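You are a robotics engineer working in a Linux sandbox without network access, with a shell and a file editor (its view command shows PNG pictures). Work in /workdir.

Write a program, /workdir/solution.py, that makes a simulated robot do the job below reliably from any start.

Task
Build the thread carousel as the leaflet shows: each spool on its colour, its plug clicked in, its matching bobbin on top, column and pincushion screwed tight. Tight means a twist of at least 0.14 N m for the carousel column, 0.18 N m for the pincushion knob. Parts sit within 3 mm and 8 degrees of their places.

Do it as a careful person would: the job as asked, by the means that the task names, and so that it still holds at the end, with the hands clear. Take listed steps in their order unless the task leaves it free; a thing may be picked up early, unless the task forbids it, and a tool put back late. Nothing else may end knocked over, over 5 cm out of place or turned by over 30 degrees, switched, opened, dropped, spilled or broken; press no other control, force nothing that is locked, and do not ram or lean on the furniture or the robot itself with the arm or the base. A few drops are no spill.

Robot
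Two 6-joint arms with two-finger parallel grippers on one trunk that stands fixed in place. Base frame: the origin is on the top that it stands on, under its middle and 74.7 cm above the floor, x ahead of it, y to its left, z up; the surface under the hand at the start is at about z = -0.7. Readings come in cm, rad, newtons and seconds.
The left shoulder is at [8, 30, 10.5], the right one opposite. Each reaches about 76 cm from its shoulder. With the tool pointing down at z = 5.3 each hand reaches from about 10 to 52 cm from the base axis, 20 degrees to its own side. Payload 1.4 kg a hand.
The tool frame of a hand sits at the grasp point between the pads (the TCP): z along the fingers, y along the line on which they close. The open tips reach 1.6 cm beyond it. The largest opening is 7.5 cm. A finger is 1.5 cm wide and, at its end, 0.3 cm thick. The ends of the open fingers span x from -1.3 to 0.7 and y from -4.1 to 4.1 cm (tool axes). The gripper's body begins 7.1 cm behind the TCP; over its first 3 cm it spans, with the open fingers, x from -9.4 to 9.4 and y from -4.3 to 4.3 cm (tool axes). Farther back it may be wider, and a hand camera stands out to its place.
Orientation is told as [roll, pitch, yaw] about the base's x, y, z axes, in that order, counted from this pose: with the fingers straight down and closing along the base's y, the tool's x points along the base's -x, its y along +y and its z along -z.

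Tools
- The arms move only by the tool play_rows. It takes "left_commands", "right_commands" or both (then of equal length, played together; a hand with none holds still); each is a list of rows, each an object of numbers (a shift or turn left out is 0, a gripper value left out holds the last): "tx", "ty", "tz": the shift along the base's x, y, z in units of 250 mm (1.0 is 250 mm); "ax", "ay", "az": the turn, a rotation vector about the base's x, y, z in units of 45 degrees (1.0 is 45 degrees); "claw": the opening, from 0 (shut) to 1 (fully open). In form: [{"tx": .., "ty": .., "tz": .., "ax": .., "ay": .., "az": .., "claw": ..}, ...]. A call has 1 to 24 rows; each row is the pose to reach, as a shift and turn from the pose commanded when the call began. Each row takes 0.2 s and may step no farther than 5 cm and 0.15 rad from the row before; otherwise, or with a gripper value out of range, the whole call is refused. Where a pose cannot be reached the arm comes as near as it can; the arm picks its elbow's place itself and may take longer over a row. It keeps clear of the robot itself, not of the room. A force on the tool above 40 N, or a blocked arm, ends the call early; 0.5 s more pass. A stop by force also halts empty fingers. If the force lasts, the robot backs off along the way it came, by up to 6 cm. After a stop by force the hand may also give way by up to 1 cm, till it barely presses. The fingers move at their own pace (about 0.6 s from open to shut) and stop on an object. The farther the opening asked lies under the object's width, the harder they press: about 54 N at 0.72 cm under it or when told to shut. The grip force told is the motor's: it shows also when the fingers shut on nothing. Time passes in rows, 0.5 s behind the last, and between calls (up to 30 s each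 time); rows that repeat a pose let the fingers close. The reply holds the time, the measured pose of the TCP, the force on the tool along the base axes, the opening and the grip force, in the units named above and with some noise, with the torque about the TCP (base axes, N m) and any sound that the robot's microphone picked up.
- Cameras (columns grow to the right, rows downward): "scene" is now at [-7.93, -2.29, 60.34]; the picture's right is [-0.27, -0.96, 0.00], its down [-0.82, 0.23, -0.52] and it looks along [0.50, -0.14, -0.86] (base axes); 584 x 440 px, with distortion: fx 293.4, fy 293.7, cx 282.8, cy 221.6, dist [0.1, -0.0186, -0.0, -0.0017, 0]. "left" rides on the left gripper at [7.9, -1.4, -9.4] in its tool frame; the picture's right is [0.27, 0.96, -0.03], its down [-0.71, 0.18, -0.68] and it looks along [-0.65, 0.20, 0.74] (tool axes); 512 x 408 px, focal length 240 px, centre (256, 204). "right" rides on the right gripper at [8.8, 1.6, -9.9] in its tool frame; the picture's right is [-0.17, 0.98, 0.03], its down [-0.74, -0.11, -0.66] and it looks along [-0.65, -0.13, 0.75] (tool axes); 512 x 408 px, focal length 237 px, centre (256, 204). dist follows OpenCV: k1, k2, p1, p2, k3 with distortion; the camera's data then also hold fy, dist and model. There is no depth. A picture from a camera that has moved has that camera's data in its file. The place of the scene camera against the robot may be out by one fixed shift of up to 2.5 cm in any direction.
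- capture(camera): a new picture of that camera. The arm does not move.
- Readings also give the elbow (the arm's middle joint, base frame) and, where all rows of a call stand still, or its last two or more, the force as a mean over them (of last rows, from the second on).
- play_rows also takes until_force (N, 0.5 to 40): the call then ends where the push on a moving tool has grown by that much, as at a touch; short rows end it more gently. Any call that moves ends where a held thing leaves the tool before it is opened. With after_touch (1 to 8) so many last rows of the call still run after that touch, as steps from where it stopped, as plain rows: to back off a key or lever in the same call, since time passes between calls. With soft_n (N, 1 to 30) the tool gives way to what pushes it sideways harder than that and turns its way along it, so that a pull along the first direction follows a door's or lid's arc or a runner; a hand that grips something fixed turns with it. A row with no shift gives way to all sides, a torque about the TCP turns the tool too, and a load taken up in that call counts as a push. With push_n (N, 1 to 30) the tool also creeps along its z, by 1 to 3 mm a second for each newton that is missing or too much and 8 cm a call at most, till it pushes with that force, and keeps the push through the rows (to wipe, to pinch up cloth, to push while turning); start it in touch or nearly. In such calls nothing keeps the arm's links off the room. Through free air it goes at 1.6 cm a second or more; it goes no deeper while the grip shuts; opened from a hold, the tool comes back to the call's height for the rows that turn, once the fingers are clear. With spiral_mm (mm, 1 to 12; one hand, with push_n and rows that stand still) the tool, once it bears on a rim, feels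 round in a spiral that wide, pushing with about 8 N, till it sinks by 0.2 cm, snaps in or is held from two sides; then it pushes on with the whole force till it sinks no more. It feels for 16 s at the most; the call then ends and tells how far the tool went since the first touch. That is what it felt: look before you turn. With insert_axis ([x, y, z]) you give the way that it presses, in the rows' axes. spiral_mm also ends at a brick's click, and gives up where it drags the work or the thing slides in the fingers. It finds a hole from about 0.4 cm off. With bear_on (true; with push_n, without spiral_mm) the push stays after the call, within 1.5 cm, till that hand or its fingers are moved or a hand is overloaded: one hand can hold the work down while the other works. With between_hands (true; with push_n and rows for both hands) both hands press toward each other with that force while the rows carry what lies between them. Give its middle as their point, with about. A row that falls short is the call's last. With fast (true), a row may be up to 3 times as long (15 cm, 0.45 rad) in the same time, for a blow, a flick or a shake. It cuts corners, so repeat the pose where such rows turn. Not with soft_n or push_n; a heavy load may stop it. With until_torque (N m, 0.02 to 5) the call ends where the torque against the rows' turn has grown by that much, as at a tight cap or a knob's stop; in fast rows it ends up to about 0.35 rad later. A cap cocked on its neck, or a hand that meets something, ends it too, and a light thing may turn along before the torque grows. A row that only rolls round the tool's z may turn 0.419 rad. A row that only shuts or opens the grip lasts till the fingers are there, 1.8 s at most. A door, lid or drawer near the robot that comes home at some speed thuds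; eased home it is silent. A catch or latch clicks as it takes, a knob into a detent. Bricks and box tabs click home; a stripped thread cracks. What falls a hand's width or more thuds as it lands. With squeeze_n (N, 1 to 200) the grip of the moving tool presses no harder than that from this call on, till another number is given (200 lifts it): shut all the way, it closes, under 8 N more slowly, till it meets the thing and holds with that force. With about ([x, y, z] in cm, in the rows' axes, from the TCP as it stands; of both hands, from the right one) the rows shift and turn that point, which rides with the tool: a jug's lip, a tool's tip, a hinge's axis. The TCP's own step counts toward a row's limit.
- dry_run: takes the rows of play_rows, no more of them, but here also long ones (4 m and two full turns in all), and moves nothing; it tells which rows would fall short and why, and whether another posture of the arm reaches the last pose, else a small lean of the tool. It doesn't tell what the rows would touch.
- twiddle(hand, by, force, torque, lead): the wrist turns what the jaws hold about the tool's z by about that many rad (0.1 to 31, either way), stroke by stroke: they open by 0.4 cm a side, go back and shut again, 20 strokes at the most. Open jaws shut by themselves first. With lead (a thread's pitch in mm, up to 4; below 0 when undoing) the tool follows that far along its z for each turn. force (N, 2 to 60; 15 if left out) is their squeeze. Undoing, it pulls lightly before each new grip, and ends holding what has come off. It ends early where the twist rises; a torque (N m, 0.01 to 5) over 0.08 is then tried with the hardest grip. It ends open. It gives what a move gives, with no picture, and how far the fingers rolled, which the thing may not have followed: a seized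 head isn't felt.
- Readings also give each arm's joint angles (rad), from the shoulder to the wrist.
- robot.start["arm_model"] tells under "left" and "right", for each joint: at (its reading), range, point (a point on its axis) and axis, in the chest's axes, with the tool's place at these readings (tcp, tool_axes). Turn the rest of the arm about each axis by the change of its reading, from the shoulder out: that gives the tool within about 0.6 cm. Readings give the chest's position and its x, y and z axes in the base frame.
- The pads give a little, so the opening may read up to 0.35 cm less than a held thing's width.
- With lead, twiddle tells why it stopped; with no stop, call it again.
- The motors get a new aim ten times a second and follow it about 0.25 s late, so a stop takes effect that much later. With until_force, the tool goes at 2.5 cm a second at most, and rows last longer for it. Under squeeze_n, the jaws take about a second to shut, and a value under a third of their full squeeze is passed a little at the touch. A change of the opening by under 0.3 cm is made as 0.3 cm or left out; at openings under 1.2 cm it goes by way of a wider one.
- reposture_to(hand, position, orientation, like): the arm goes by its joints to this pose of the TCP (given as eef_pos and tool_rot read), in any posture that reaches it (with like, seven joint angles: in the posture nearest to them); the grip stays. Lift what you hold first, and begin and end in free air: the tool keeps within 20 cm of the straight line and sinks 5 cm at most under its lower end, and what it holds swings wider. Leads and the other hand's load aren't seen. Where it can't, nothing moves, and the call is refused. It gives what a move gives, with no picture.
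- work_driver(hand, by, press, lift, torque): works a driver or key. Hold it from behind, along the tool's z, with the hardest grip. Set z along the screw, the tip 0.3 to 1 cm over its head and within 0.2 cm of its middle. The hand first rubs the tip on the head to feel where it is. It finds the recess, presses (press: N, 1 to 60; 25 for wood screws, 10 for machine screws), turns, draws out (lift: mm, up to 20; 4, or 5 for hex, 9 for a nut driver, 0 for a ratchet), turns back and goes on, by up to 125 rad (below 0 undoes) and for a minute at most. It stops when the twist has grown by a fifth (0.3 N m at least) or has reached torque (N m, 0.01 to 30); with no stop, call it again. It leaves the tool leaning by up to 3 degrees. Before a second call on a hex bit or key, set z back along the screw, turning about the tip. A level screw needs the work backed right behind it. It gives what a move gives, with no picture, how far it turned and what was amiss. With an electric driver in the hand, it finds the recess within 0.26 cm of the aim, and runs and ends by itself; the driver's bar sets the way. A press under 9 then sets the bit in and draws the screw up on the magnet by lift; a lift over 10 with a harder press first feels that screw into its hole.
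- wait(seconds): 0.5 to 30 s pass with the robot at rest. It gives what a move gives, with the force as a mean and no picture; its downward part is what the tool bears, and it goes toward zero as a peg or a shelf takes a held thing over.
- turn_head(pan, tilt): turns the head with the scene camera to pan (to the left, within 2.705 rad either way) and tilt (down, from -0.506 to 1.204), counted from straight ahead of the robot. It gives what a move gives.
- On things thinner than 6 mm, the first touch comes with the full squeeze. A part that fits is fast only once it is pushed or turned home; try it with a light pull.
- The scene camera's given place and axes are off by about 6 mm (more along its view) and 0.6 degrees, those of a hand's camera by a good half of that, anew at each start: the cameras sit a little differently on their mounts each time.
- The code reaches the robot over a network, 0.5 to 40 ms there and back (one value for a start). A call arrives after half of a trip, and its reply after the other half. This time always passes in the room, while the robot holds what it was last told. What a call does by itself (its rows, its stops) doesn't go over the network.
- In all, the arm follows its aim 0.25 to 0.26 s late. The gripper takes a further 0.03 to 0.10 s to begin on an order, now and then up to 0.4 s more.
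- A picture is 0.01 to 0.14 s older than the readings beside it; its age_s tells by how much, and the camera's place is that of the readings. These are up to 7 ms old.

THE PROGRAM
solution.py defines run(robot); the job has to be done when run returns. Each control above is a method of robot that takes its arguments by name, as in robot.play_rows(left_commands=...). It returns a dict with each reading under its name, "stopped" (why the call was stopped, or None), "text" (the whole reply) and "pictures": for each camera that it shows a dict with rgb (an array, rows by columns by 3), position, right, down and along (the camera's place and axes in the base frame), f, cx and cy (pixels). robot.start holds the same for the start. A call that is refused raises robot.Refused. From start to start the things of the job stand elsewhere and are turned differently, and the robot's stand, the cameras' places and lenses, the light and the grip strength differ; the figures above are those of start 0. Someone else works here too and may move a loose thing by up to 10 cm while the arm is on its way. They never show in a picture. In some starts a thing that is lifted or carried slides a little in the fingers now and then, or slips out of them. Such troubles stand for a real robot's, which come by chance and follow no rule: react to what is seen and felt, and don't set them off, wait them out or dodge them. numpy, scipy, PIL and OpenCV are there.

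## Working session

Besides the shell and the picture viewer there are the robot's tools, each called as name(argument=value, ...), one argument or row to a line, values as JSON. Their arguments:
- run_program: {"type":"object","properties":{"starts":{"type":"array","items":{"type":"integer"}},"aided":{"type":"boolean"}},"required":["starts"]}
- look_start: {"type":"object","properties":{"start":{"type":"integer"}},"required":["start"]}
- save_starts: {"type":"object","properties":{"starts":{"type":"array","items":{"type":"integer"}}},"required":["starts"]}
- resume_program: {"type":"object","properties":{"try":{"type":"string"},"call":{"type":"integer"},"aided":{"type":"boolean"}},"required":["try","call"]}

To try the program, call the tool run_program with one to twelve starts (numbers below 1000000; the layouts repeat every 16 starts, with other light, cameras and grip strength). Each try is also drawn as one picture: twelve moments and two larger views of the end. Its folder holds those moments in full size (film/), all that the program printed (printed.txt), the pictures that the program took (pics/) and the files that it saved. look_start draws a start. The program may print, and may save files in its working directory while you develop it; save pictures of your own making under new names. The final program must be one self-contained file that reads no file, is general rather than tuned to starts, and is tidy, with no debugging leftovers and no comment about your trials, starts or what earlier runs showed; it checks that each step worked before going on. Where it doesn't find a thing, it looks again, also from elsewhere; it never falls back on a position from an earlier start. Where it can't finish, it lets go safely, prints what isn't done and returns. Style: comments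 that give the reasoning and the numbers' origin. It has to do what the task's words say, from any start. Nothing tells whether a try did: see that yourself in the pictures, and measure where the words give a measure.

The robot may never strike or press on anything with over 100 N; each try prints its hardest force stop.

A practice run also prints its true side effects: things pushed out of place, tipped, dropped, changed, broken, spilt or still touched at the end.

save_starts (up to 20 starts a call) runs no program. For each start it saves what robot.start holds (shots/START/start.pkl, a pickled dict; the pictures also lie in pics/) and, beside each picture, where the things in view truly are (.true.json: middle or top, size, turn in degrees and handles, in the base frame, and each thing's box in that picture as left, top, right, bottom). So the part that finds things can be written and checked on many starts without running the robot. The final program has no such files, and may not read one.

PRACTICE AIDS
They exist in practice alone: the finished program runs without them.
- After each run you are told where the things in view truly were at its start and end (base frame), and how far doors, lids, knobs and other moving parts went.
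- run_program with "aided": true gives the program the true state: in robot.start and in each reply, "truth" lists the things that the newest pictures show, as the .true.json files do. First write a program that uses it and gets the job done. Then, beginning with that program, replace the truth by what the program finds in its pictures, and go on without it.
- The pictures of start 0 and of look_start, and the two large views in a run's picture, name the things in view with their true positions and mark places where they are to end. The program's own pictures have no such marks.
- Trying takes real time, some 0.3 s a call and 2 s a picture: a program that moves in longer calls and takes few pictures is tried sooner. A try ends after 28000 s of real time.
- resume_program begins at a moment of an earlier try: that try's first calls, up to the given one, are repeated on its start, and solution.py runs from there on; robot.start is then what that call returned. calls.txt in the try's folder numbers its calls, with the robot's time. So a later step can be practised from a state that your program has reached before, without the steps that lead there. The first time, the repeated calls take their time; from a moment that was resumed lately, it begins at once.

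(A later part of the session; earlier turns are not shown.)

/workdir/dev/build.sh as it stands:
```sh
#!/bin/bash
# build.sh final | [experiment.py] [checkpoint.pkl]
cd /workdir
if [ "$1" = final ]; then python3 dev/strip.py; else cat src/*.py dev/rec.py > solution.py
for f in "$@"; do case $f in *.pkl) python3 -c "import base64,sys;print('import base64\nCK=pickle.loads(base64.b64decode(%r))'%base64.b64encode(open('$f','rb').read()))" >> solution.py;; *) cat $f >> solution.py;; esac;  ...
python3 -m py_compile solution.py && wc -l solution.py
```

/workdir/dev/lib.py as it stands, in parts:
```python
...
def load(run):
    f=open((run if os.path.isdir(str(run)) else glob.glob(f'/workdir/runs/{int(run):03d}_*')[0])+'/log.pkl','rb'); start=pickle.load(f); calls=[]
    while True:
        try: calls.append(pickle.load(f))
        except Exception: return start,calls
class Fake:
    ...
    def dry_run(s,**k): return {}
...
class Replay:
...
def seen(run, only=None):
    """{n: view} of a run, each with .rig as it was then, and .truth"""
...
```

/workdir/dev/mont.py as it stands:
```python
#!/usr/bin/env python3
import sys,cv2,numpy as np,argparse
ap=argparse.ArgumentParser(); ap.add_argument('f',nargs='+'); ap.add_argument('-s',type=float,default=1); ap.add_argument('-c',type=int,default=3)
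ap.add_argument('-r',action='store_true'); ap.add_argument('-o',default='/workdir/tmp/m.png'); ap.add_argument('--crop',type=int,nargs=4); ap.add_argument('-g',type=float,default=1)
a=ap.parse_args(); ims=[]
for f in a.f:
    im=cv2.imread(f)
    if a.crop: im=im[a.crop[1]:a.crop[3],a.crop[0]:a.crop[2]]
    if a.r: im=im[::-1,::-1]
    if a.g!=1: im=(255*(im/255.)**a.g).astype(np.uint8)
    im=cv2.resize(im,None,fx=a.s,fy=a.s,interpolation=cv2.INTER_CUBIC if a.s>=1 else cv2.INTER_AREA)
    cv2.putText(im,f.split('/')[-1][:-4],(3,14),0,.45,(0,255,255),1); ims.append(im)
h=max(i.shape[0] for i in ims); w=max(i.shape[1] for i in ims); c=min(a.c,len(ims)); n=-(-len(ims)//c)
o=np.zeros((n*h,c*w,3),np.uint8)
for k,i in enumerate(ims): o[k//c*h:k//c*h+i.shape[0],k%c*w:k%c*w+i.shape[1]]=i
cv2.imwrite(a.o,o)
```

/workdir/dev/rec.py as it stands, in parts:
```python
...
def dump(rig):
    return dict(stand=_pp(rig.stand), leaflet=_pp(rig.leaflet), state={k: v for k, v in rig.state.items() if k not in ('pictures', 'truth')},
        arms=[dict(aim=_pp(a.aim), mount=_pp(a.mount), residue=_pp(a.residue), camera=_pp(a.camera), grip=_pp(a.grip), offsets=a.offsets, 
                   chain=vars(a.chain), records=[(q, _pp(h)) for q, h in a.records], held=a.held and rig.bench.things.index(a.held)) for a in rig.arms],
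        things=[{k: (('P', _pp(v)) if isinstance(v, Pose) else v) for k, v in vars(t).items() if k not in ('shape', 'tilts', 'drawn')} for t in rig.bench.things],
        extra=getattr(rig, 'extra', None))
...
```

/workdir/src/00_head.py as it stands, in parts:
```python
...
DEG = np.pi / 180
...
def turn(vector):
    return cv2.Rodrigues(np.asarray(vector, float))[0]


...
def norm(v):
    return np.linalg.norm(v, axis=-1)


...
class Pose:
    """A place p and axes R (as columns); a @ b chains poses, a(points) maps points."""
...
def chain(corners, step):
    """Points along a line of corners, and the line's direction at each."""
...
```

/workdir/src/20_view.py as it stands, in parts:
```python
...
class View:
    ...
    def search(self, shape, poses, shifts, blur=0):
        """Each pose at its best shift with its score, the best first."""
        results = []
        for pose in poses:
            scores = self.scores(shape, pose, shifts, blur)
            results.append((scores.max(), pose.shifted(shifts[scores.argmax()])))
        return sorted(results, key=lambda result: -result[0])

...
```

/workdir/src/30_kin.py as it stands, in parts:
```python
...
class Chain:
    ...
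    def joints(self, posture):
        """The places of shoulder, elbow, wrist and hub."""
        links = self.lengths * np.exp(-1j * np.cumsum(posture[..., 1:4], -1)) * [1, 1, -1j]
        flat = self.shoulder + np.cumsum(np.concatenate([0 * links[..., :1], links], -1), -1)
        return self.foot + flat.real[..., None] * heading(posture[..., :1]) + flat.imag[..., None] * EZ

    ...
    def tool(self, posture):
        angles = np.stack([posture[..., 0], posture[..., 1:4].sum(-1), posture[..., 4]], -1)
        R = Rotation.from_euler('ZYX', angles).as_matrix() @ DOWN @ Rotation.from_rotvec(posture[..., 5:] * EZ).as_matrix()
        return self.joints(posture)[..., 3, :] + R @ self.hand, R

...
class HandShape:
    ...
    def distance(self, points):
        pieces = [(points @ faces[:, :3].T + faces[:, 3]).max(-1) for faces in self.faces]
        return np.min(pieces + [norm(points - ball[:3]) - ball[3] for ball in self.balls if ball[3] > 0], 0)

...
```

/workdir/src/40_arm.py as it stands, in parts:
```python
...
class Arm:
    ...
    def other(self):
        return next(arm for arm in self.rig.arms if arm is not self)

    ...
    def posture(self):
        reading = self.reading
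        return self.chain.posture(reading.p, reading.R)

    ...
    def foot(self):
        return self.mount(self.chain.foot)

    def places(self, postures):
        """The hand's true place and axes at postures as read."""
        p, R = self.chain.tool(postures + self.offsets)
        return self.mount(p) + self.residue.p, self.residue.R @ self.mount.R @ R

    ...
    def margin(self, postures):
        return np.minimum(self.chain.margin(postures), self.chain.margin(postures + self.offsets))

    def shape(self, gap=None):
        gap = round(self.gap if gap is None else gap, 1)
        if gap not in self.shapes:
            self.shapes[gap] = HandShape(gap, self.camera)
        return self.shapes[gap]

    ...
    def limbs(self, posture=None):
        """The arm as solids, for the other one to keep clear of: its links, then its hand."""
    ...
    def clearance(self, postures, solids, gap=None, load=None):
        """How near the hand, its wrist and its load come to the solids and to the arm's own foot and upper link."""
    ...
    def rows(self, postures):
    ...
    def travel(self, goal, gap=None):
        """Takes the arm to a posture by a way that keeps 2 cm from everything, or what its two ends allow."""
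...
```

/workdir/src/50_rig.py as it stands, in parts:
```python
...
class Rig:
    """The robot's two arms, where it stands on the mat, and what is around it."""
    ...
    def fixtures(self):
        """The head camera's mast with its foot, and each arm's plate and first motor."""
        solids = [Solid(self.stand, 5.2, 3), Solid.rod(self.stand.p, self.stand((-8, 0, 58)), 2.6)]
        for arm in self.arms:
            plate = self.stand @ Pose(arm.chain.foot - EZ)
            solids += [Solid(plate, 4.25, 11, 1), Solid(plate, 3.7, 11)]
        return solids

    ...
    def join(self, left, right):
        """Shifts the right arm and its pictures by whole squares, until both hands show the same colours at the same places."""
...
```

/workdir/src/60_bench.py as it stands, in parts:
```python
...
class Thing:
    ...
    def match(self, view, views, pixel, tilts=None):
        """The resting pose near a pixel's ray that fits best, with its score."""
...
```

```bash
cd /workdir && cat > tmp/body2.py <<'E'
exec(open('dev/lib.py').read())
import re
def note(*a): pass
def rowposes(aim,rows): return [Pose(aim.p+25*np.array([w['tx'],w['ty'],w['tz']]),turn(np.array([w['ax'],w['ay'],w['az']])*45*DEG)@aim.R) for w in rows]
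def case(d,n):
    d='runs/'+d; st,calls=load(d); vn=max(int(f[-8:-4]) for f in glob.glob(d+'/v0*.jpg')+glob.glob(d+'/v1*.jpg') if int(f[-8:-4])<n)
    v=seen(d,[vn])[vn]; rig=v.rig; name,k,r=calls[n-1]; side='left' if 'left_commands' in k else 'right'; arm=rig.arms[side=='right']; aim=arm.aim
    for nm,kk,rr in calls[vn:n-1]:
        if nm=='play_rows' and side+'_commands' in kk: aim=rowposes(aim,kk[side+'_commands'])[-1]
    txt=[str(r[x]) for x in r if 'short' in x or 'out of reach' in x][0]; row=int(re.search(r'row (\d+)',txt).group(1))
    P=rowposes(aim,k[side+'_commands']); Q=np.array([arm.chain.posture(p.p,p.R) for p in P])
    true=[arm.clearance(Q[row-1:row],S)[0] for S in ([],rig.fixtures())]
    for a in rig.arms: a.offsets=a.offsets*0; a.residue=Pose(); a.mount=Pose()
    rig.stand=Pose()
    print(d[5:],n,name,side,f'row {row}/{len(Q)} gap {arm.gap}','q',Q[row-1],'tcp',P[row-1].p,'true',np.array(true))
    print('    own',arm.clearance(Q[:row],[])[-4:],'fix',np.array([arm.clearance(Q[row-1:row],[s])[0] for s in rig.fixtures()]),'other',arm.clearance(Q[row-1:row],arm.other.limbs()).round(1),'joints',arm.chain.joints(Q[row-1])[1:].round(1).tolist())
    return rig,arm,Q,row
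if __name__=='__main__':
  for d,ns in (('035_start89',[59]),('035_start91',[585]),('035_start95',[192,196,200,222]),('035_start83',[425,438,451]),('035_start99',[471,502,532,551,569])):
    for n in ns: case(d,n)
E
python3 tmp/body2.py
```

```text
035_start89 59 play_rows left row 2/13 gap 4.8 q [-1.47 -0.9   1.25 -0.84  0.48 -0.69] tcp [ 16.43 -19.47   0.43] true [24.5   2.53]
    own [24.29 24.34] fix [ 5.8   4.41 24.34 19.81  2.88  4.78] other [1.2] joints [[7.9, 11.7, 31.2], [10.4, -11.9, 22.7], [10.8, -15.4, 16.2]]
035_start91 585 play_rows right row 3/6 gap 1.65 q [ 1.61 -1.18  1.85 -0.47 -0.87 -1.33] tcp [20.41 -1.5   5.03] true [12.87  1.7 ]
    own [14.48 14.3  14.11] fix [ 0.44  0.3  13.21 14.11 14.02 14.11] other [14.1] joints [[5.5, -18.0, 34.9], [4.8, 1.8, 19.3], [4.8, 0.4, 12.1]]
035_start95 192 dry_run left row 3/8 gap 4.8 q [-1.53 -1.63  1.88 -0.35 -0.02  0.33] tcp [7.98 7.05 6.18] true [5.02 2.62]
    own [6.2  6.11 5.84] fix [ 3.76 -0.31  5.84  5.84  5.84  5.84] other [5.8] joints [[6.0, 29.5, 36.9], [6.9, 5.1, 30.5], [6.9, 4.4, 23.2]]
035_start95 196 dry_run left row 8/8 gap 4.8 q [-1.49 -1.74  2.12 -0.64 -0.07  0.36] tcp [8.14 7.18 2.65] true [1.8 1.8]
    own [3.61 2.83 2.05 1.28] fix [1.28 0.44 1.28 1.28 1.28 1.28] other [1.3] joints [[5.8, 32.4, 36.5], [7.7, 9.1, 27.0], [7.8, 7.3, 19.9]]
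035_start95 200 dry_run left row 8/8 gap 4.8 q [-1.49 -1.74  2.13 -0.64 -0.08  0.35] tcp [8.12 7.19 2.65] true [1.8 1.8]
    own [3.52 2.76 2.01 1.26] fix [1.26 0.45 1.26 1.26 1.26 1.26] other [1.3] joints [[5.8, 32.4, 36.5], [7.7, 9.1, 27.0], [7.8, 7.3, 19.9]]
035_start95 222 dry_run left row 8/8 gap 4.8 q [-1.5  -1.74  2.13 -0.64 -0.07  0.35] tcp [8.03 7.18 2.65] true [1.8 1.8]
    own [3.39 2.68 1.98 1.28] fix [1.28 0.33 1.28 1.28 1.28 1.28] other [1.3] joints [[5.8, 32.4, 36.5], [7.5, 9.1, 27.0], [7.7, 7.3, 19.9]]
035_start83 425 play_rows right row 4/14 gap 2.54 q [ 0.97 -1.79  2.16 -0.13  0.22 -0.84] tcp [ 11.94 -20.65   4.11] true [0.79 0.79]
    own [ 0.28  0.15  0.22 -0.15] fix [-0.15 -0.15 -0.15 -0.15 -0.15 -0.15] other [-0.1] joints [[3.9, -33.0, 36.3], [17.2, -13.7, 27.0], [16.2, -15.2, 19.9]]
035_start83 438 play_rows right row 4/14 gap 2.38 q [ 1.01 -1.65  2.1  -0.1   0.16 -0.65] tcp [ 11.94 -20.56   4.33] true [0.77 0.77]
    own [ 0.34  0.26  0.4  -0.03] fix [-0.03 -0.03 -0.03 -0.03 -0.03 -0.03] other [-0.] joints [[5.9, -30.1, 36.8], [18.0, -10.8, 26.0], [16.7, -12.9, 19.0]]
035_start83 451 play_rows right row 4/14 gap 2.42 q [ 1.   -1.65  2.1  -0.1   0.16 -0.65] tcp [ 11.95 -20.57   4.36] true [0.76 0.76]
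    own [ 0.4   0.29  0.41 -0.01] fix [-0.01 -0.01 -0.01 -0.01 -0.01 -0.01] other [-0.] joints [[5.9, -30.1, 36.8], [18.2, -10.9, 26.0], [16.8, -13.0, 19.0]]
035_start99 471 play_rows right row 3/14 gap 2.42 q [ 0.93 -1.76  2.13 -0.11  0.19 -0.68] tcp [ 12.13 -20.9    4.82] true [1. 1.]
    own [0.39 0.21 0.2 ] fix [0.2 0.2 0.2 0.2 0.2 0.2] other [0.2] joints [[4.2, -32.4, 36.4], [18.2, -13.5, 27.4], [17.1, -15.0, 20.2]]
035_start99 502 play_rows right row 3/14 gap 2.4 q [ 0.92 -1.76  2.13 -0.11  0.2  -0.67] tcp [ 12.16 -20.92   4.83] true [0.99 0.99]
    own [0.34 0.2  0.25] fix [0.25 0.25 0.25 0.25 0.25 0.25] other [0.2] joints [[4.2, -32.3, 36.4], [18.5, -13.6, 27.3], [17.3, -15.2, 20.2]]
035_start99 532 play_rows right row 3/14 gap 2.62 q [ 0.91 -1.84  2.16 -0.09  0.27 -1.04] tcp [ 12.14 -20.93   4.69] true [0.8 0.8]
    own [ 0.14 -0.08 -0.16] fix [-0.16 -0.16 -0.16 -0.16 -0.16 -0.16] other [-0.2] joints [[2.9, -34.0, 36.0], [17.6, -15.1, 27.9], [16.5, -16.5, 20.7]]
035_start99 551 play_rows right row 2/12 gap 4.08 q [ 1.05 -2.    2.36 -0.3  -0.19  0.86] tcp [ 11.12 -20.77   1.55] true [0.5  0.14]
    own [0.31 0.13] fix [0.13 0.13 0.13 0.13 0.13 0.13] other [0.1] joints [[1.5, -37.8, 34.5], [13.3, -17.3, 25.7], [13.1, -17.6, 18.3]]
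035_start99 569 play_rows right row 4/14 gap 2.38 q [ 0.9  -1.8   2.18 -0.15  0.24 -0.72] tcp [ 11.83 -20.76   4.1 ] true [0.72 0.72]
    own [ 0.56  0.31  0.24 -0.1 ] fix [-0.1 -0.1 -0.1 -0.1 -0.1 -0.1] other [-0.1] joints [[3.5, -33.2, 36.2], [18.0, -14.7, 27.0], [17.0, -16.0, 19.8]]
```

```bash
cd /workdir && cat > tmp/e.py <<'E'
def experiment(robot):
    rig = Rig(robot); rig.stand = Pose()
    for a in rig.arms: a.mount = Pose()
    for a in rig.arms: a.travel(a.rest, 3.2)
    rng = np.random.default_rng(0); out = []
    for arm in rig.arms:
      for what, solids in (('mast', rig.fixtures()[:2]), ('other', arm.other.limbs() + rig.fixtures()[2 + 2 * (arm.side == 'left'):][:2])):
        Q = rng.uniform([0.6, -2, 0.6, -1.6, -1.1, -2], [1.9, -0.3, 2.3, 0.8, 1.1, 2], (40000, 6)) * [arm.inward, 1, 1, 1, 1, 1]
        p, R = arm.chain.tool(Q); Q = Q[(p[:, 2] > 0) & (p[:, 2] < 14) & (R[:, 2, 2] < -0.3) & (arm.chain.margin(Q) > 0.06) & (p[:, 0] > 6)]
        c = arm.clearance(Q, solids); Q = Q[(c < 0) & (c > -1.5) & (arm.clearance(Q, []) > 2)]; n = 0
        for q in Q:
            way = q - np.outer(np.linspace(8 / max(norm((arm.chain.tool(q)[0] - arm.chain.foot)[:2]), 22), 0, 22), np.eye(6)[0] * arm.inward)
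            if arm.clearance(way[:1], rig.fixtures() + arm.other.limbs())[0] < 3.5: continue
            way = np.vstack([(arm.rest + way[0]) / 2, way])
            try: r = robot.dry_run(**{f'{arm.side}_commands': arm.rows(way)})
            except robot.Refused as e: continue
            out.append((arm.side, what, way, r['text'], arm.clearance(way, solids))); n += 1
            if n == 150: break
    pickle.dump((out, dump(rig)), open('out.pkl', 'wb')); print(len(out))
E
dev/build.sh tmp/e.py
```

```text
2284 solution.py
```

run_program(
  starts=[95],
  aided=true,
)

```text
start 95: the program ran to its end; ended at 23 s after 237 calls; force stops 0; side effects: none; picture: runs/036_start95/film.png
truly, at the start (base frame, cm): carousel base middle [27.7, 15.6, 2.0], turned 153.0 degrees; red silk spool middle [8.9, -3.3, 2.0], turned 102.0 degrees; red silk bobbin middle [44.1, 9.4, 0.4], turned 173.0 degrees; yellow silk spool middle [42.3, 33.7, 2.0], turned -61.0 degrees; yellow silk bobbin middle [46.0, 24.0, 0.4], turned -139.0 degrees; green silk spool middle [41.0, 48.2, 2.0], turned -32.0 degrees; green silk bobbin middle [54.3, 13.4, 0.4], turned -169.0 degrees; blue silk spool middle [47.8, 16.2, 2.0], turned 81.0 degrees; blue silk bobbin middle [61.1, 34.6, 0.4], turned 110.0 degrees; quilting thimble middle [36.7, 3.1, 0.9], turned 143.0 degrees; brass dish middle [45.3, -14.1, 0.5], turned -146.0 degrees; bobbin plug middle [32.0, -3.0, 0.6], turned -15.0 degrees; bobbin plug middle [44.8, -34.7, 0.6], turned -159.0 degrees; bobbin plug middle [48.8, -29.9, 0.6], turned -115.0 degrees; bobbin plug middle [24.2, -4.3, 0.6], turned 116.0 degrees; carousel column middle [23.9, -28.5, 1.3], turned -27.0 degrees
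truly, at the end (base frame, cm): carousel base middle [27.7, 15.6, 2.0], turned 153.0 degrees; red silk spool middle [8.9, -3.3, 2.0], turned 102.0 degrees; red silk bobbin middle [44.1, 9.4, 0.4], turned 173.0 degrees; yellow silk spool middle [42.3, 33.7, 2.0], turned -61.0 degrees; yellow silk bobbin middle [46.0, 24.0, 0.4], turned -139.0 degrees; green silk spool middle [41.0, 48.2, 2.0], turned -32.0 degrees; green silk bobbin middle [54.3, 13.4, 0.4], turned -169.0 degrees; blue silk spool middle [47.8, 16.2, 2.0], turned 81.0 degrees; blue silk bobbin middle [61.1, 34.6, 0.4], turned 110.0 degrees; quilting thimble middle [36.7, 3.1, 0.9], turned 143.0 degrees; brass dish middle [45.3, -14.1, 0.5], turned -146.0 degrees; bobbin plug middle [32.0, -3.0, 0.6], turned -15.0 degrees; bobbin plug middle [44.8, -34.7, 0.6], turned -159.0 degrees; bobbin plug middle [48.8, -29.9, 0.6], turned -115.0 degrees; bobbin plug middle [24.2, -4.3, 0.6], turned 116.0 degrees; carousel column middle [23.9, -28.5, 1.3], turned -27.0 degrees
229
real 35 in calls 28 cpu 7 calls 237
```

```bash
cd /workdir && cat > tmp/body3.py <<'E'
exec(open('dev/lib.py').read())
import re
out,D=pickle.load(open('runs/036_start95/out.pkl','rb'))
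rig=Rig(Replay('runs/036_start95',1)); rig.stand=Pose(); rig.state.update(D['state'])
for a in rig.arms: a.mount=Pose()
G=collections.defaultdict(list); B=[]
for side,what,Q,t,c in out:
    m=re.search(r'short: row ([\d, ]+) \(',t); arm=rig.arms[side=='right']
    if not m: G[side,what,'free'].append(c.min()); continue
    r=int(m.group(1).split(',')[0])
    if r<3 or 'body' not in t: G[side,what,'early'].append(c[r-1]); continue
    G[side,what,'edge'].append((c[r-1]+c[r-2])/2); B.append((arm,what,(Q[r-1]+Q[r-2])/2))
for k,v in G.items(): print(k,len(v),np.percentile(v,[0,10,50,90,100]))
for what in('mast','other'):
  cnt=collections.defaultdict(list)
  for arm,w,q in B:
    if w!=what: continue
    S=rig.fixtures()[:2] if w=='mast' else arm.other.limbs()+rig.fixtures()[2 + 2 * (arm.side == 'left'):][:2]
    c=[arm.clearance(q[None],[s])[0] for s in S]; k=int(np.argmin(c)); b=arm.shape().balls; d=S[k].distance(Pose(*arm.places(q))(b[:,:3]))-b[:,3]
    cnt[k,tuple(b[d.argmin()].round().tolist()) if d.min()<c[k]+.01 else 'arm'].append(round(float(c[k]),1))
  for k,v in sorted(cnt.items(),key=lambda x:-len(x[1]))[:12]: print(what,k,len(v),np.percentile(v,[0,50,90,100]))
E
python3 tmp/body3.py
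```

```text
('left', 'mast', 'edge') 28 [-0.97 -0.6  -0.08  0.78  1.17]
('left', 'mast', 'free') 54 [-1.47 -1.24 -0.58 -0.1  -0.01]
('left', 'other', 'free') 27 [-1.47 -1.35 -0.38 -0.07 -0.01]
('left', 'other', 'early') 1 [-0.64 -0.64 -0.64 -0.64 -0.64]
('left', 'other', 'edge') 1 [-0.17 -0.17 -0.17 -0.17 -0.17]
('right', 'mast', 'free') 56 [-1.49 -1.22 -0.58 -0.08 -0.  ]
('right', 'mast', 'edge') 22 [-0.95 -0.68  0.27  0.97  1.74]
('right', 'other', 'edge') 5 [-0.77 -0.62 -0.19  1.96  2.53]
('right', 'other', 'free') 33 [-1.36 -1.18 -0.49 -0.18 -0.05]
('right', 'other', 'early') 2 [-1.24 -1.16 -0.83 -0.5  -0.42]
mast (1, 'arm') 7 [-0.5  0.5  1.4  1.7]
mast (1, (9.0, 2.0, -11.0, 2.0)) 6 [-1.    0.25  0.55  0.7 ]
mast (0, (9.0, -1.0, -11.0, 2.0)) 5 [-1.   -0.4  -0.06  0.1 ]
mast (1, (-4.0, 0.0, -17.0, 3.0)) 5 [-0.7 -0.5  0.   0.2]
mast (1, (-8.0, 0.0, -11.0, 2.0)) 4 [-0.2   0.6   0.84  0.9 ]
mast (0, 'arm') 3 [-0.3   0.    0.24  0.3 ]
mast (1, (-8.0, -3.0, -6.0, 1.0)) 2 [-0.5  0.   0.4  0.5]
mast (1, (-9.0, -5.0, -10.0, 0.0)) 2 [0.3  0.35 0.39 0.4 ]
mast (1, (-9.0, 5.0, -7.0, 0.0)) 2 [0.7  0.95 1.15 1.2 ]
mast (0, (-5.0, -5.0, -7.0, 0.0)) 1 [-0.2 -0.2 -0.2 -0.2]
mast (1, (-9.0, 0.0, -7.0, 0.0)) 1 [-0.5 -0.5 -0.5 -0.5]
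mast (0, (-3.0, -2.0, -1.0, 0.0)) 1 [0.6 0.6 0.6 0.6]
other (8, (-1.0, -2.0, 2.0, 0.0)) 2 [-0.2  -0.15 -0.11 -0.1 ]
other (8, (1.0, -2.0, -0.0, 0.0)) 1 [-0.8 -0.8 -0.8 -0.8]
other (8, (1.0, 2.0, 2.0, 0.0)) 1 [-0.3 -0.3 -0.3 -0.3]
other (8, (-2.0, 2.0, -1.0, 0.0)) 1 [2.5 2.5 2.5 2.5]
other (7, 'arm') 1 [1.1 1.1 1.1 1.1]
```

```bash
cd /workdir && python3 dev/mont.py -s 0.6 -c 2 runs/035_start91/v0583.jpg runs/035_start91/v0616.jpg runs/035_start83/v0348.jpg runs/035_start99/v0359.jpg; W=150 dev/n 035_start83 'settle' | awk -F'[][ ]' '$2>=340 && $2<=375'; W=150 dev/n 035_start99 settle | awk -F'[][ ]' '$2>=355 && $2<=386'; cat runs/03[35]*/notes.txt | awk '/CHECKPOINT/{k=$NF} /align/{a[k]++; if(p~/sighted/)s[k]++} {p=$0} END{for(k in a)print k,a[k],s[k]}'
```

```text
[341 574s] carousel .678 [-.04 .03 .02] [-.06 .08 -.] True
[341 574s] grip plug .571 .585 [-.02 -.01 -.02] [-.64 3.34 1.1] 1.64
[341 574s] sighted yellow spool .796 [-.05 -.02 .]
[341 574s] align 0 [-.32 -.91 2.18] [.06 .04 1.] [.08 .11 .07]
[344 580s] carousel .637 [-.01 -.07 .02] [-.02 .02 .5] True
[344 580s] grip plug .629 .634 [-.01 .01 -.] [-.1 -.58 .23] 1.64
[344 580s] sighted yellow spool .564 [-.04 -.04 -.]
[344 580s] align 0 [-.02 .16 .11] [. -.01 1.] [-.02 .07 .04]
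[346 583s] carousel .693 [.08 .16 .02] [.11 -.04 -.16] True
[346 583s] grip plug .659 .659 [-.01 . -.01] [.1 -1.88 -.09] 1.64
[346 583s] sighted yellow spool .63 [-.07 -.14 -.]
[346 583s] align 0 [.08 .12 -.08] [-.01 -.03 1.] [.05 .17 .03]
[348 586s] carousel .597 [. .3 .01] [.13 .04 -.6] True
[348 586s] grip plug .651 .651 [-. . -.] [-.16 1.3 .23] 1.64
[348 586s] sighted yellow spool .595 [-.01 -.06 -.]
[348 586s] align 0 [-.13 -.36 -.04] [.01 .03 1.] [.13 .4 -.01]
[350 591s] lower 0 [-.24 -.38 .38] 1.0 [-.1, -.1, 7.6]
[353 595s] press 1.055 right
[358 599s] carousel .82 [-.07 -.41 .01] [-.03 -.1 .07] True
[358 599s] sighted plug .765 [.01 . .52]
[358 599s] height yellow plug .765 .523
[361 605s] push 12 .39 [.4, .4, 11.7] [-.02 -.08 -.05] []
[362 605s] reply play_rows None {'heard': 'snap'}
[362 607s] push 17 .39 [4.5, 2.0, 15.9] [-.05 -.05 -.45] ['snap']
[366 611s] carousel .765 [. .01 -.] [-.05 .06 .11] True
[366 611s] sighted plug .74 [-.02 .01 .02]
[366 611s] height yellow plug .74 .024
[366 611s] CHECKPOINT 366 green plug
[372 618s] follow plug .859 [-.02 -.03 .] .103 True
[372 618s] plan plug 2.487 left 1.317 1.17 60.0 .0 None
[357 603s] carousel .689 [-.04 -.06 .02] [-.19 -.01 .12] True
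[357 603s] grip plug .579 .592 [-.04 .01 -.03] [.94 2.66 -1.63] 1.63
[357 603s] sighted yellow spool .749 [.01 . .]
[357 603s] align 0 [-.44 -.14 2.51] [-.03 .05 1.] [-. .09 .04]
[359 607s] carousel .43 [-.06 .04 -.] [.14 -.62 -.55] True
[359 607s] grip plug .618 .618 [-.02 .01 -.01] [-.23 .45 .48] 1.63
[359 607s] sighted yellow spool .449 [.04 -.03 .]
[359 607s] align 0 [.13 -.38 -.04] [.04 .01 1.] [-.2 .45 -.11]
[362 613s] carousel .703 [.05 -.12 .1] [.18 .11 .55] True
[362 613s] grip plug .655 .634 [.01 . .01] [-.09 .26 .2] 1.63
[362 613s] sighted yellow spool .662 [.01 -. -.]
[362 613s] align 0 [-.01 .34 -.25] [-.02 .01 1.] [-.02 .07 .1]
[364 616s] carousel .706 [.02 .07 .06] [.17 .01 -.02] True
[364 616s] grip plug .615 .615 [-.01 . -.01] [.02 -.36 -.05] 1.63
[364 616s] sighted yellow spool .697 [.02 .01 -.]
[364 616s] align 0 [-.05 -.02 -.13] [.01 -. 1.] [.02 .15 .08]
[366 620s] lower 0 [.05 -.31 .33] 1.0 [.6, -.2, 7.3]
[369 624s] press 1.045 right
[374 629s] carousel .787 [-. .03 .06] [-.05 -.15 -.26] True
[374 629s] sighted plug .609 [.08 -.02 .46]
[374 629s] height yellow plug .609 .456
[377 635s] push 12 .41 [.5, .7, 13.1] [.07 -.16 -.02] []
[378 637s] push 17 .41 [-1.1, -.2, 15.8] [.06 -.18 -.08] []
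[379 639s] push 22 .43 [-1.0, .2, 21.2] [.05 -.18 -.16] []
[380 640s] push 27 .43 [.1, 1.4, 24.7] [-.13 -.29 -.44] []
[381 642s] push 32 .43 [1.1, .7, 27.6] [-.12 -.43 -.79] []
[382 642s] reply play_rows None {'heard': 'snap'}
[382 644s] push 37 .43 [-1.3, -.8, 31.2] [-.44 -.62 -1.31] ['snap']
[386 648s] carousel .763 [-. .01 .05] [-.08 -.12 .05] True
[386 648s] sighted plug .69 [.02 .02 .11]
[386 648s] height yellow plug .69 .109
[386 648s] CHECKPOINT 386 green plug
column 63 
dish 70 
thimble 57 
bobbin 264 264
spool 279 
knob 114 
plug 268 67
```

View /workdir/tmp/m.png

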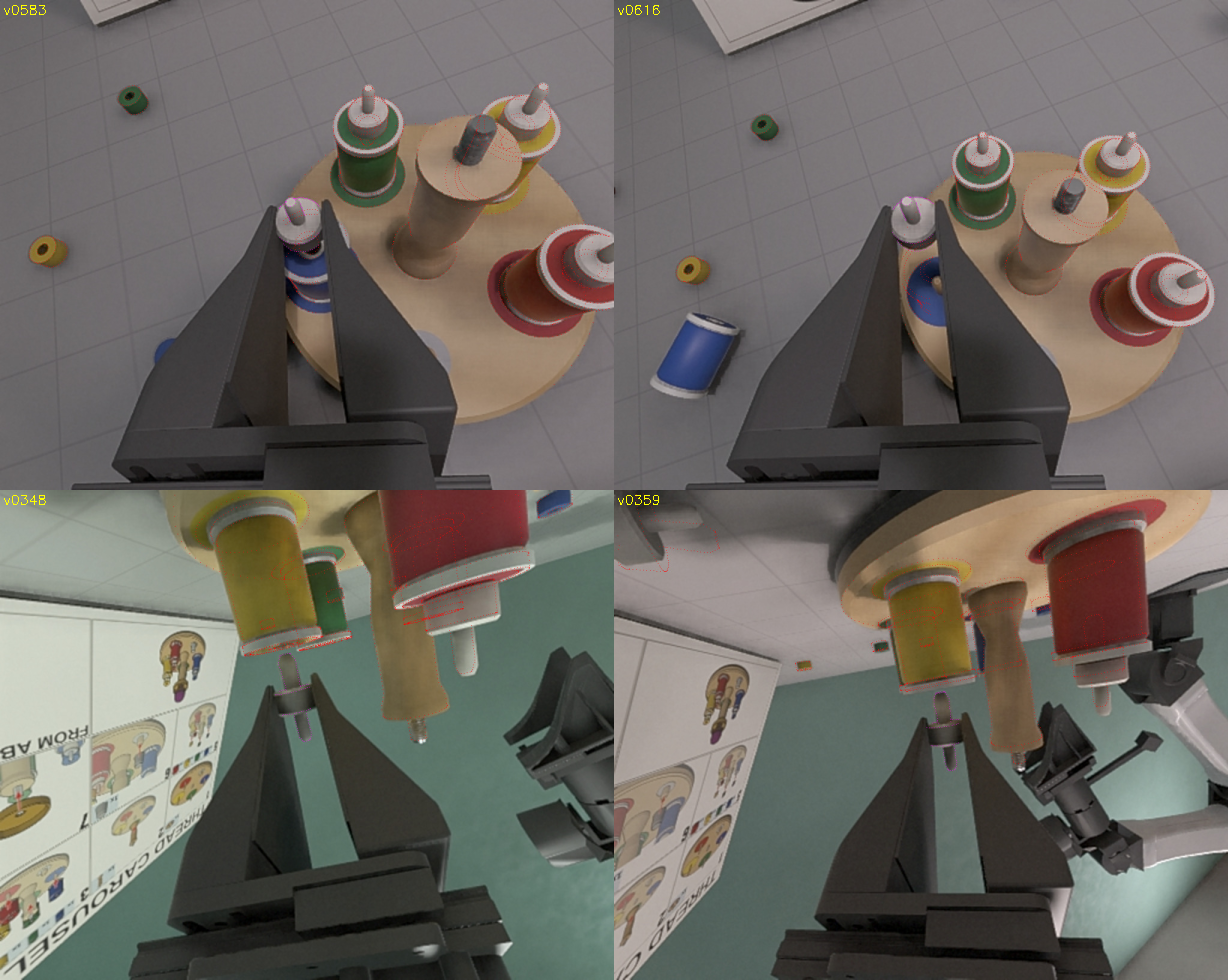

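```bash
cd /workdir && grep -H -E "slipped|SLID" runs/0[23]*/notes.txt | sed 's/runs.//; s/.notes.txt//; s/  */ /g' | cut -c1-130; W=150 dev/n 035_start104 'settle|carousel' | awk -F'[][ ]' '$2>=768 && $2<=835'; python3 dev/mont.py -s 0.6 -c 2 runs/035_start104/v0799.jpg runs/035_start77/v0757.jpg
```

```text
024_start1:[316 511s] SLID plug 0.264 0.352 [-0.07 -0.01 -0.04] [-0.3 -5.67 0.44] 1.6
024_start1:[455 731s] SLID plug 0.427 0.55 [-0.08 0.08 -0.05] [ 0.12 -6.65 -0.2 ] 1.62
025_start1:[378 1005s] SLID thimble 0.165 0.514 [0.28 0.09 0.25] [ -1.36 -24.65 0.55] 1.68
026_start19:[71 87s] SLID column 0.338 0.43 [-0.69 0.02 0.03] [ 0.09 -18.83 -0.15] 2.79
026_start19:[74 93s] SLID column 0.397 0.487 [0.57 0. 0.41] [ 0.39 0.19 -0.34] 2.79
026_start19:[351 586s] SLID plug -0.109 0.108 [-0.65 0.01 -0.5 ] [10.72 4.98 -0.63] 1.76
026_start19:[836 1294s] SLID knob 0.732 0.825 [ 0.11 -0. 0.09] [-0.16 -0.05 0.09] 4.07
026_start29:[618 884s] SLID plug 0.467 0.592 [-0.1 0.01 -0.08] [ 0.9 3.13 -1.96] 1.67
026_start29:[699 1000s] SLID plug 0.468 0.583 [-0.06 0.01 -0.05] [ 1.22 3.09 -2.61] 1.62
027_start18:[60 85s] SLID column 0.608 0.847 [-0.12 -0.02 -0.07] [ 0. 0.07 -0.26] 2.36
028_start21:[77 106s] SETBACK the column slipped out of the fingers
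028_start45:[385 629s] SLID plug 0.733 0.778 [0.1 0.01 0.08] [ 0.18 0.91 -0.26] 1.58
031_start72:[283 522s] SLID plug 0.678 0.679 [-0.09 -0.04 -0.08] [-0.06 0.46 2.06] 1.68
031_start74:[245 417s] SLID blue spool 0.563 0.794 [0.17 0.01 0.12] [-0.33 0.67 0.12] 3.15
031_start74:[597 977s] SLID dish 0.523 0.663 [ 0.01 -0.01 0.05] [-0.18 -6.09 0.07] 5.7
031_start77:[62 83s] SETBACK the column slipped out of the fingers
033_start45:[402 718s] SLID plug 0.471 0.607 [ 0.01 -0.03 -0.04] [-1.02 10.09 0.14] 1.62
033_start45:[482 794s] SLID plug 0.448 0.583 [-0.06 -0.01 -0.05] [-0.21 2.45 0.57] 1.62
033_start77:[92 133s] SETBACK the column slipped out of the fingers
033_start80:[59 89s] SETBACK the column slipped out of the fingers
033_start81:[180 311s] SLID yellow spool 0.426 0.759 [-0.15 0.01 -0.11] [-0.19 0.4 0.07] 3.17
033_start82:[415 693s] SLID plug 0.605 0.749 [-0.02 -0.02 -0.03] [ 0.06 5.03 -0.08] 1.62
033_start88:[336 602s] SLID plug 0.629 0.798 [0.15 0.01 0.12] [-1.73 3.03 2.41] 1.55
035_start77:[82 112s] SETBACK the column slipped out of the fingers
035_start92:[738 1214s] SLID dish 0.436 0.595 [ 0.17 -0.01 0.13] [ 0.04 -1.29 -0.02] 5.7
035_start95:[176 277s] SLID column 0.433 0.865 [-0.08 0. -0.15] [-0.04 3.96 -0.22] 2.37
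035_start99:[406 683s] SLID plug 0.632 0.633 [-0.11 0.01 -0.08] [-0.02 -0.11 -0.38] 1.63
[770 1264s] follow knob .835 [. -.02 -.] .001 True
[773 1268s] follow knob .816 [. -. -.] .0 True
[777 1277s] at grasp [-.01 -.16 .09]
[778 1278s] gap 4.09 51.1
[782 1282s] grip knob .667 .682 [-.03 .02 -.02] [.01 2.76 -.01] 4.09
[782 1282s] align 0 [.61 .11 2.32] [.04 . 1.] 
[786 1292s] grip knob .579 .596 [-.01 . -.01] [-.18 .26 .07] 4.09
[786 1292s] align 0 [-.07 .12 .05] [.01 -. 1.] 
[788 1295s] grip knob .585 .606 [-. . -.] [.03 .03 -.01] 4.09
[788 1295s] align 0 [.03 -.01 -.11] [-. . 1.] 
[789 1298s] lower 0 [.11 .15 1.02] .9 [-1.1, -.1, .5]
[790 1302s] lower .25 [.17 .06 1.02] .9 [-4.6, -1.4, -.1]
[792 1304s] grip knob .607 .623 [-. -.01 -.] [.01 -.1 -.] 4.09
[792 1304s] align 0 [-.1 -.05 -.03] [. . 1.] 
[794 1308s] grip knob .599 .63 [-. . -.] [-.05 -.16 .02] 4.09
[794 1308s] align 0 [.07 .03 .01] [-. -. 1.] 
[795 1311s] lower 0 [.19 -.04 1.04] .9 [-2.7, -.9, 1.4]
[796 1315s] lower .25 [.21 .01 1.05] .9 [-4.6, -2.1, .0]
[799 1320s] grip knob .622 .649 [-. -. -.] [.02 -.03 -.01] 4.09
[799 1320s] align -.16 [.1 .07 -.13] [. -. 1.] 
[801 1324s] grip knob .616 .64 [-. . -.] [-.09 -.03 .04] 4.09
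[801 1324s] align -.16 [-.14 -.05 -.] [. . 1.] 
[804 1330s] grip knob .605 .632 [. -. .] [.09 .11 -.04] 4.09
[804 1330s] align -.16 [.03 .06 .01] [. . 1.] 
[805 1334s] lower 0 [.12 .07 1.02] .9 [-.2, .3, 2.3]
[806 1337s] lower .25 [.16 .02 1.02] .9 [-1.0, 1.1, 1.2]
[808 1340s] grip knob .611 .649 [-. . -.] [-.16 .04 .07] 4.09
[808 1340s] align .16 [-.36 -.07 .09] [-. -. 1.] 
[810 1344s] grip knob .59 .615 [. -. .] [.05 .06 -.02] 4.09
[810 1344s] align .16 [-.16 -.02 -.07] [.01 . 1.] 
[812 1347s] grip knob .646 .657 [-. -. -.] [.02 -.07 -.01] 4.09
[812 1347s] align .16 [.05 -.02 .17] [-.01 -. 1.] 
[813 1351s] lower 0 [.06 .09 1.08] .9 [2.1, .3, 2.2]
[814 1354s] lower .25 [.1 .09 1.05] .9 [-.7, -1.1, 1.3]
[817 1360s] grip knob .599 .628 [-. . -.] [-.06 -.13 .03] 4.09
[817 1360s] align 0 [.1 .05 -.01] [-. -. 1.] 
[819 1364s] grip knob .595 .621 [. -. .] [.05 .22 -.02] 4.09
[819 1364s] align 0 [.13 -.05 -.13] [.01 . 1.] 
[822 1370s] grip knob .605 .636 [-. . -.] [.03 -.14 -.01] 4.09
[822 1370s] align 0 [-.06 .08 -.01] [-. . 1.] 
[823 1373s] lower 0 [.09 .1 1.04] .9 [1.0, .8, 2.7]
[824 1376s] lower .25 [.14 .09 1.06] .9 [5.3, 2.3, 7.0]
[826 1380s] grip knob .607 .633 [. -. .] [-.04 .06 .02] 4.09
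[826 1380s] align -.32 [.31 .11 -.05] [. -. 1.] 
[828 1383s] grip knob .612 .638 [-. . -.] [. -.07 .] 4.09
[828 1383s] align -.32 [-.06 -.08 -.04] [. . 1.] 
[829 1386s] lower 0 [.18 .09 .66] .9 [.7, .8, 1.4]
[831 1389s] stroke right [-.34 . -.94] 115.0
[834 1390s] sighted knob .867 [-. -.01 .62]
[834 1390s] height knob .867 .623
```

View /workdir/tmp/m.png

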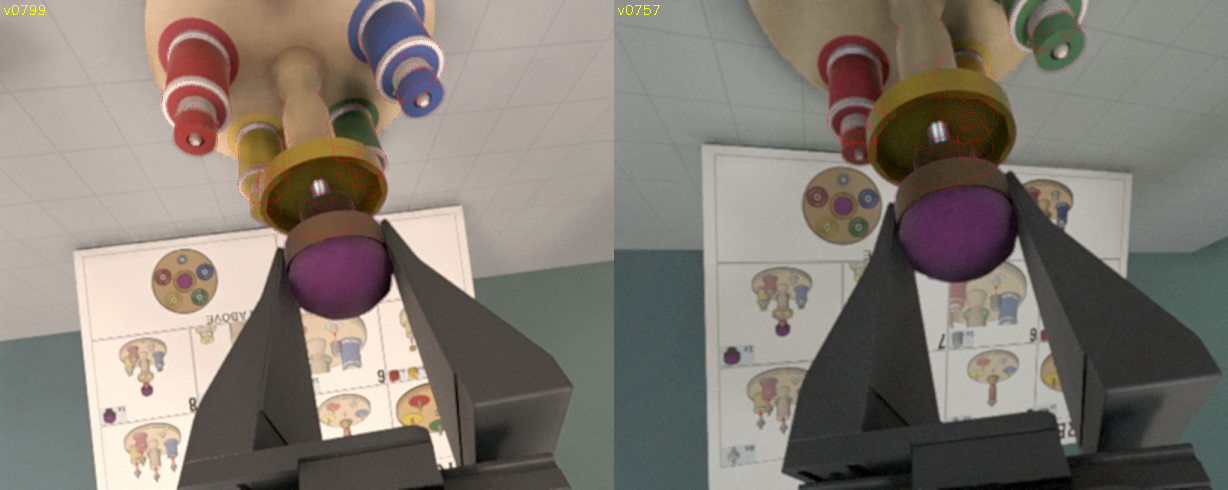

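```bash
cd /workdir && cat > dev/bias.py <<'E'
import glob,re,sys,collections,numpy as np,pickle
np.set_printoptions(precision=2,suppress=True,linewidth=200)
G=collections.defaultdict(list)
for d in sorted(glob.glob(f'/workdir/runs/{sys.argv[1]}_*')):
    first=False; foot=None
    for l in open(d+'/notes.txt'):
        m=re.match(r'\[(\d+) (\d+)s\] (.*)',l.strip())
        if not m: continue
        b=m.group(3); w=b.split(); f=[float(x) for x in re.findall(r'-?\d+\.?\d*(?:e-?\d+)?',b)]
        if w[0]=='CHECKPOINT':
            kind=w[-1]; first=True
            if foot is None: D=pickle.load(open(f'{d}/ck{int(w[1]):04d}.pkl','rb')); foot=[a['mount'][0]+a['mount'][1]@a['chain']['foot'] for a in D['arms']]; base=D['things'][0]['pose'][1][0]
        if w[0]=='plan' and ('left' in w or 'right' in w): side='right' in w; lean=f[3]
        if w[0]=='align': al=f
        if w[0]=='lower' and first:
            first=False; o=(base-foot[side])[:2]; reach=np.linalg.norm(o); o/=reach; R=np.array([[o[0],o[1],0],[-o[1],o[0],0],[0,0,1]])
            G[kind,f[3]<f[4]].append(np.r_[R@al[1:4],R@f[1:4],R@al[7:10] if len(al)>9 else [np.nan]*3,reach,lean])
for k in sorted(G):
    A=np.array(G[k]); m,s=np.nanmean(A,0),np.nanstd(A,0); print(k,len(A),'align',m[:2],'lower',m[3:6],s[3:5],'err',m[6:9],s[6:9],'reach %.0f lean %.0f'%tuple(m[9:]))
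E
python3 dev/bias.py '03[135]' 2>/dev/null | sed 's/  */ /g; s/\b0\././g'
```

```text
('bobbin', False) 15 align [.02 .02] lower [.33 .05 1.32] [.08 .07] err [.05 .02 .01] [.06 .06 .05] reach 41 lean -21
('bobbin', True) 105 align [-.01 -.01] lower [.02 .01 .45] [.08 .06] err [.01 .01 .02] [.05 .05 .05] reach 39 lean -18
('column', False) 2 align [-.01 .04] lower [.06 .04 .89] [.06 .07] err [.02 .01 .04] [.05 .02 .04] reach 50 lean 60
('column', True) 31 align [ . -.] lower [.01 .02 .49] [.03 .07] err [-.01 .01 .02] [.04 .04 .06] reach 38 lean 57
('dish', False) 3 align [.04 .07] lower [.25 .06 1.48] [.05 .03] err [ .12 .02 -.03] [.05 .04 .05] reach 39 lean -23
('dish', True) 27 align [-.03 .01] lower [-.03 -.02 .53] [.05 .07] err [ .05 -.01 .01] [.09 .06 .05] reach 39 lean -21
('knob', False) 14 align [-.01 -. ] lower [.17 .03 1.09] [.06 .07] err [nan nan nan] [nan nan nan] reach 38 lean -21
('knob', True) 16 align [-.01 -.03] lower [-.02 -.02 .7 ] [.05 .05] err [nan nan nan] [nan nan nan] reach 37 lean -20
('plug', False) 2 align [-.02 .01] lower [-.01 .12 1.26] [.12 .1 ] err [ .04 -.02 -.15] [.08 .07 .14] reach 32 lean 2
('plug', True) 126 align [-. .] lower [-.12 . .41] [.13 .15] err [ .03 -. -.09] [.06 .08 .26] reach 39 lean 52
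('spool', False) 3 align [-. -.08] lower [.35 .03 2.36] [.03 .12] err [.01 .01 .04] [.04 .02 .04] reach 44 lean -17
('spool', True) 131 align [-.01 -.01] lower [-.01 .01 1.53] [.05 .07] err [ . -. .01] [.06 .06 .05] reach 39 lean -10
('thimble', True) 30 align [-.01 . ] lower [.01 .01 .7 ] [.05 .06] err [ .01 -.01 .09] [.06 .06 .05] reach 37 lean -14
```

```bash
cd /workdir && cat > dev/pushes.py <<'E'
import glob,re,sys,numpy as np
for d in sorted(glob.glob(f'/workdir/runs/{sys.argv[1]}_*')):
    out=[]
    for l in open(d+'/notes.txt'):
        m=re.match(r'\[(\d+) (\d+)s\] push (.*)',l.strip())
        if not m: continue
        f=[float(x) for x in re.findall(r'-?\d+\.?\d*(?:e-?\d+)?',m.group(3))]
        if not out or f[0]<=out[-1][-1][0]: out.append([])
        out[-1].append((f[0],np.hypot(f[5],f[6]),'snap' in l,m.group(1)))
    print(d.split('start')[1].ljust(4),' | '.join(f'{o[-1][0]:.0f}{"" if o[-1][2] else "X"} '+','.join('%.0f'%(10*x[1]) for x in o)+(f' @{o[0][3]}' if o[-1][0]>27 else '') for o in out))
E
python3 dev/pushes.py '03[135]'
```

```text
64   22 1,2,2 | 17 2,2 | 17 1,1 | 22 1,1,2
65   17 2,3 | 22 2,2,1 | 22 0,0,1 | 17 2,2
72   27 0,1,1,2 | 17 3,3 | 37 1,2,2,4,5,7 @426 | 17 1,1
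73   17 1,1 | 17 1,1 | 22 2,3,4 | 17 2,3
74   17 1,1 | 17 0,0 | 17 1,1 | 22 1,2,1
75   17 2,3 | 17 2,3 | 17 1,2
76   17 1,2 | 17 0,1 | 22 1,1,1 | 17 0,1
77   17 0,2 | 22 2,1,2 | 17 2,2
78   22 0,1,0 | 17 1,1 | 17 2,3 | 17 1,2
79   22 2,2,3 | 17 1,1 | 17 1,2 | 17 1,2
45   17 1,1 | 42X 3,4,5,7,8,8,8 @645 | 42X 1,1,1,2,3,3,3 @670 | 22 1,1,1 | 22 1,1,1
75   17 1,2 | 22 2,3,4 | 22 2,2,3 | 17 1,1
77   17 1,0
80   22 2,2,3 | 22 1,2,2 | 22 1,1,1 | 22 0,1,1
81   17 1,1 | 17 1,1 | 22 1,1,1 | 22 1,1,1
82   17 2,2 | 17 2,2 | 22 1,1,1 | 17 1,1
83   17 2,2 | 42X 2,3,3,5,6,6,7 @344 | 32 1,1,2,4,6 @368 | 17 1,2 | 17 1,1
84   17 1,1 | 17 1,0 | 17 1,2 | 22 1,0,0
85   17 1,1 | 22 1,1,1 | 22 1,2,3 | 17 1,0
86   17 2,2 | 17 0,1 | 17 1,1 | 22 2,1,2
87   17 1,2 | 17 1,2 | 32 2,4,4,6,9 @469 | 22 1,1,1
88   22 0,1,1 | 32 2,3,2,4,6 @395 | 17 1,2 | 17 1,1
104  17 2,2 | 42X 1,2,2,3,4,5,5 @428 | 37 2,3,3,4,4,7 @458 | 17 2,3 | 17 1,1
77   22 1,0,1 | 22 1,1,1 | 17 3,2 | 17 1,1
83   17 0,3 | 17 1,1 | 22 1,1,2 | 17 1,2
89   22 2,3,2 | 22 1,2,2 | 17 2,4 | 27 2,2,3,7
90   22 1,1,1 | 17 2,1 | 17 0,1 | 22 0,0,1
91   22 1,3,3 | 17 2,3 | 22 0,1,2 | 17 2,2
92   22 1,1,1 | 17 2,2 | 22 2,3,3 | 17 0,0
93   17 2,1 | 17 1,2 | 17 0,1 | 17 1,1
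94   17 1,1 | 17 3,3 | 42 1,2,5,5,6,6,9 @455 | 17 1,2
95   
98   17 1,1 | 17 1,0 | 17 1,1 | 22 1,1,1
99   17 1,1 | 37 2,2,2,3,4,8 @377 | 22 1,1,2 | 17 1,1
```

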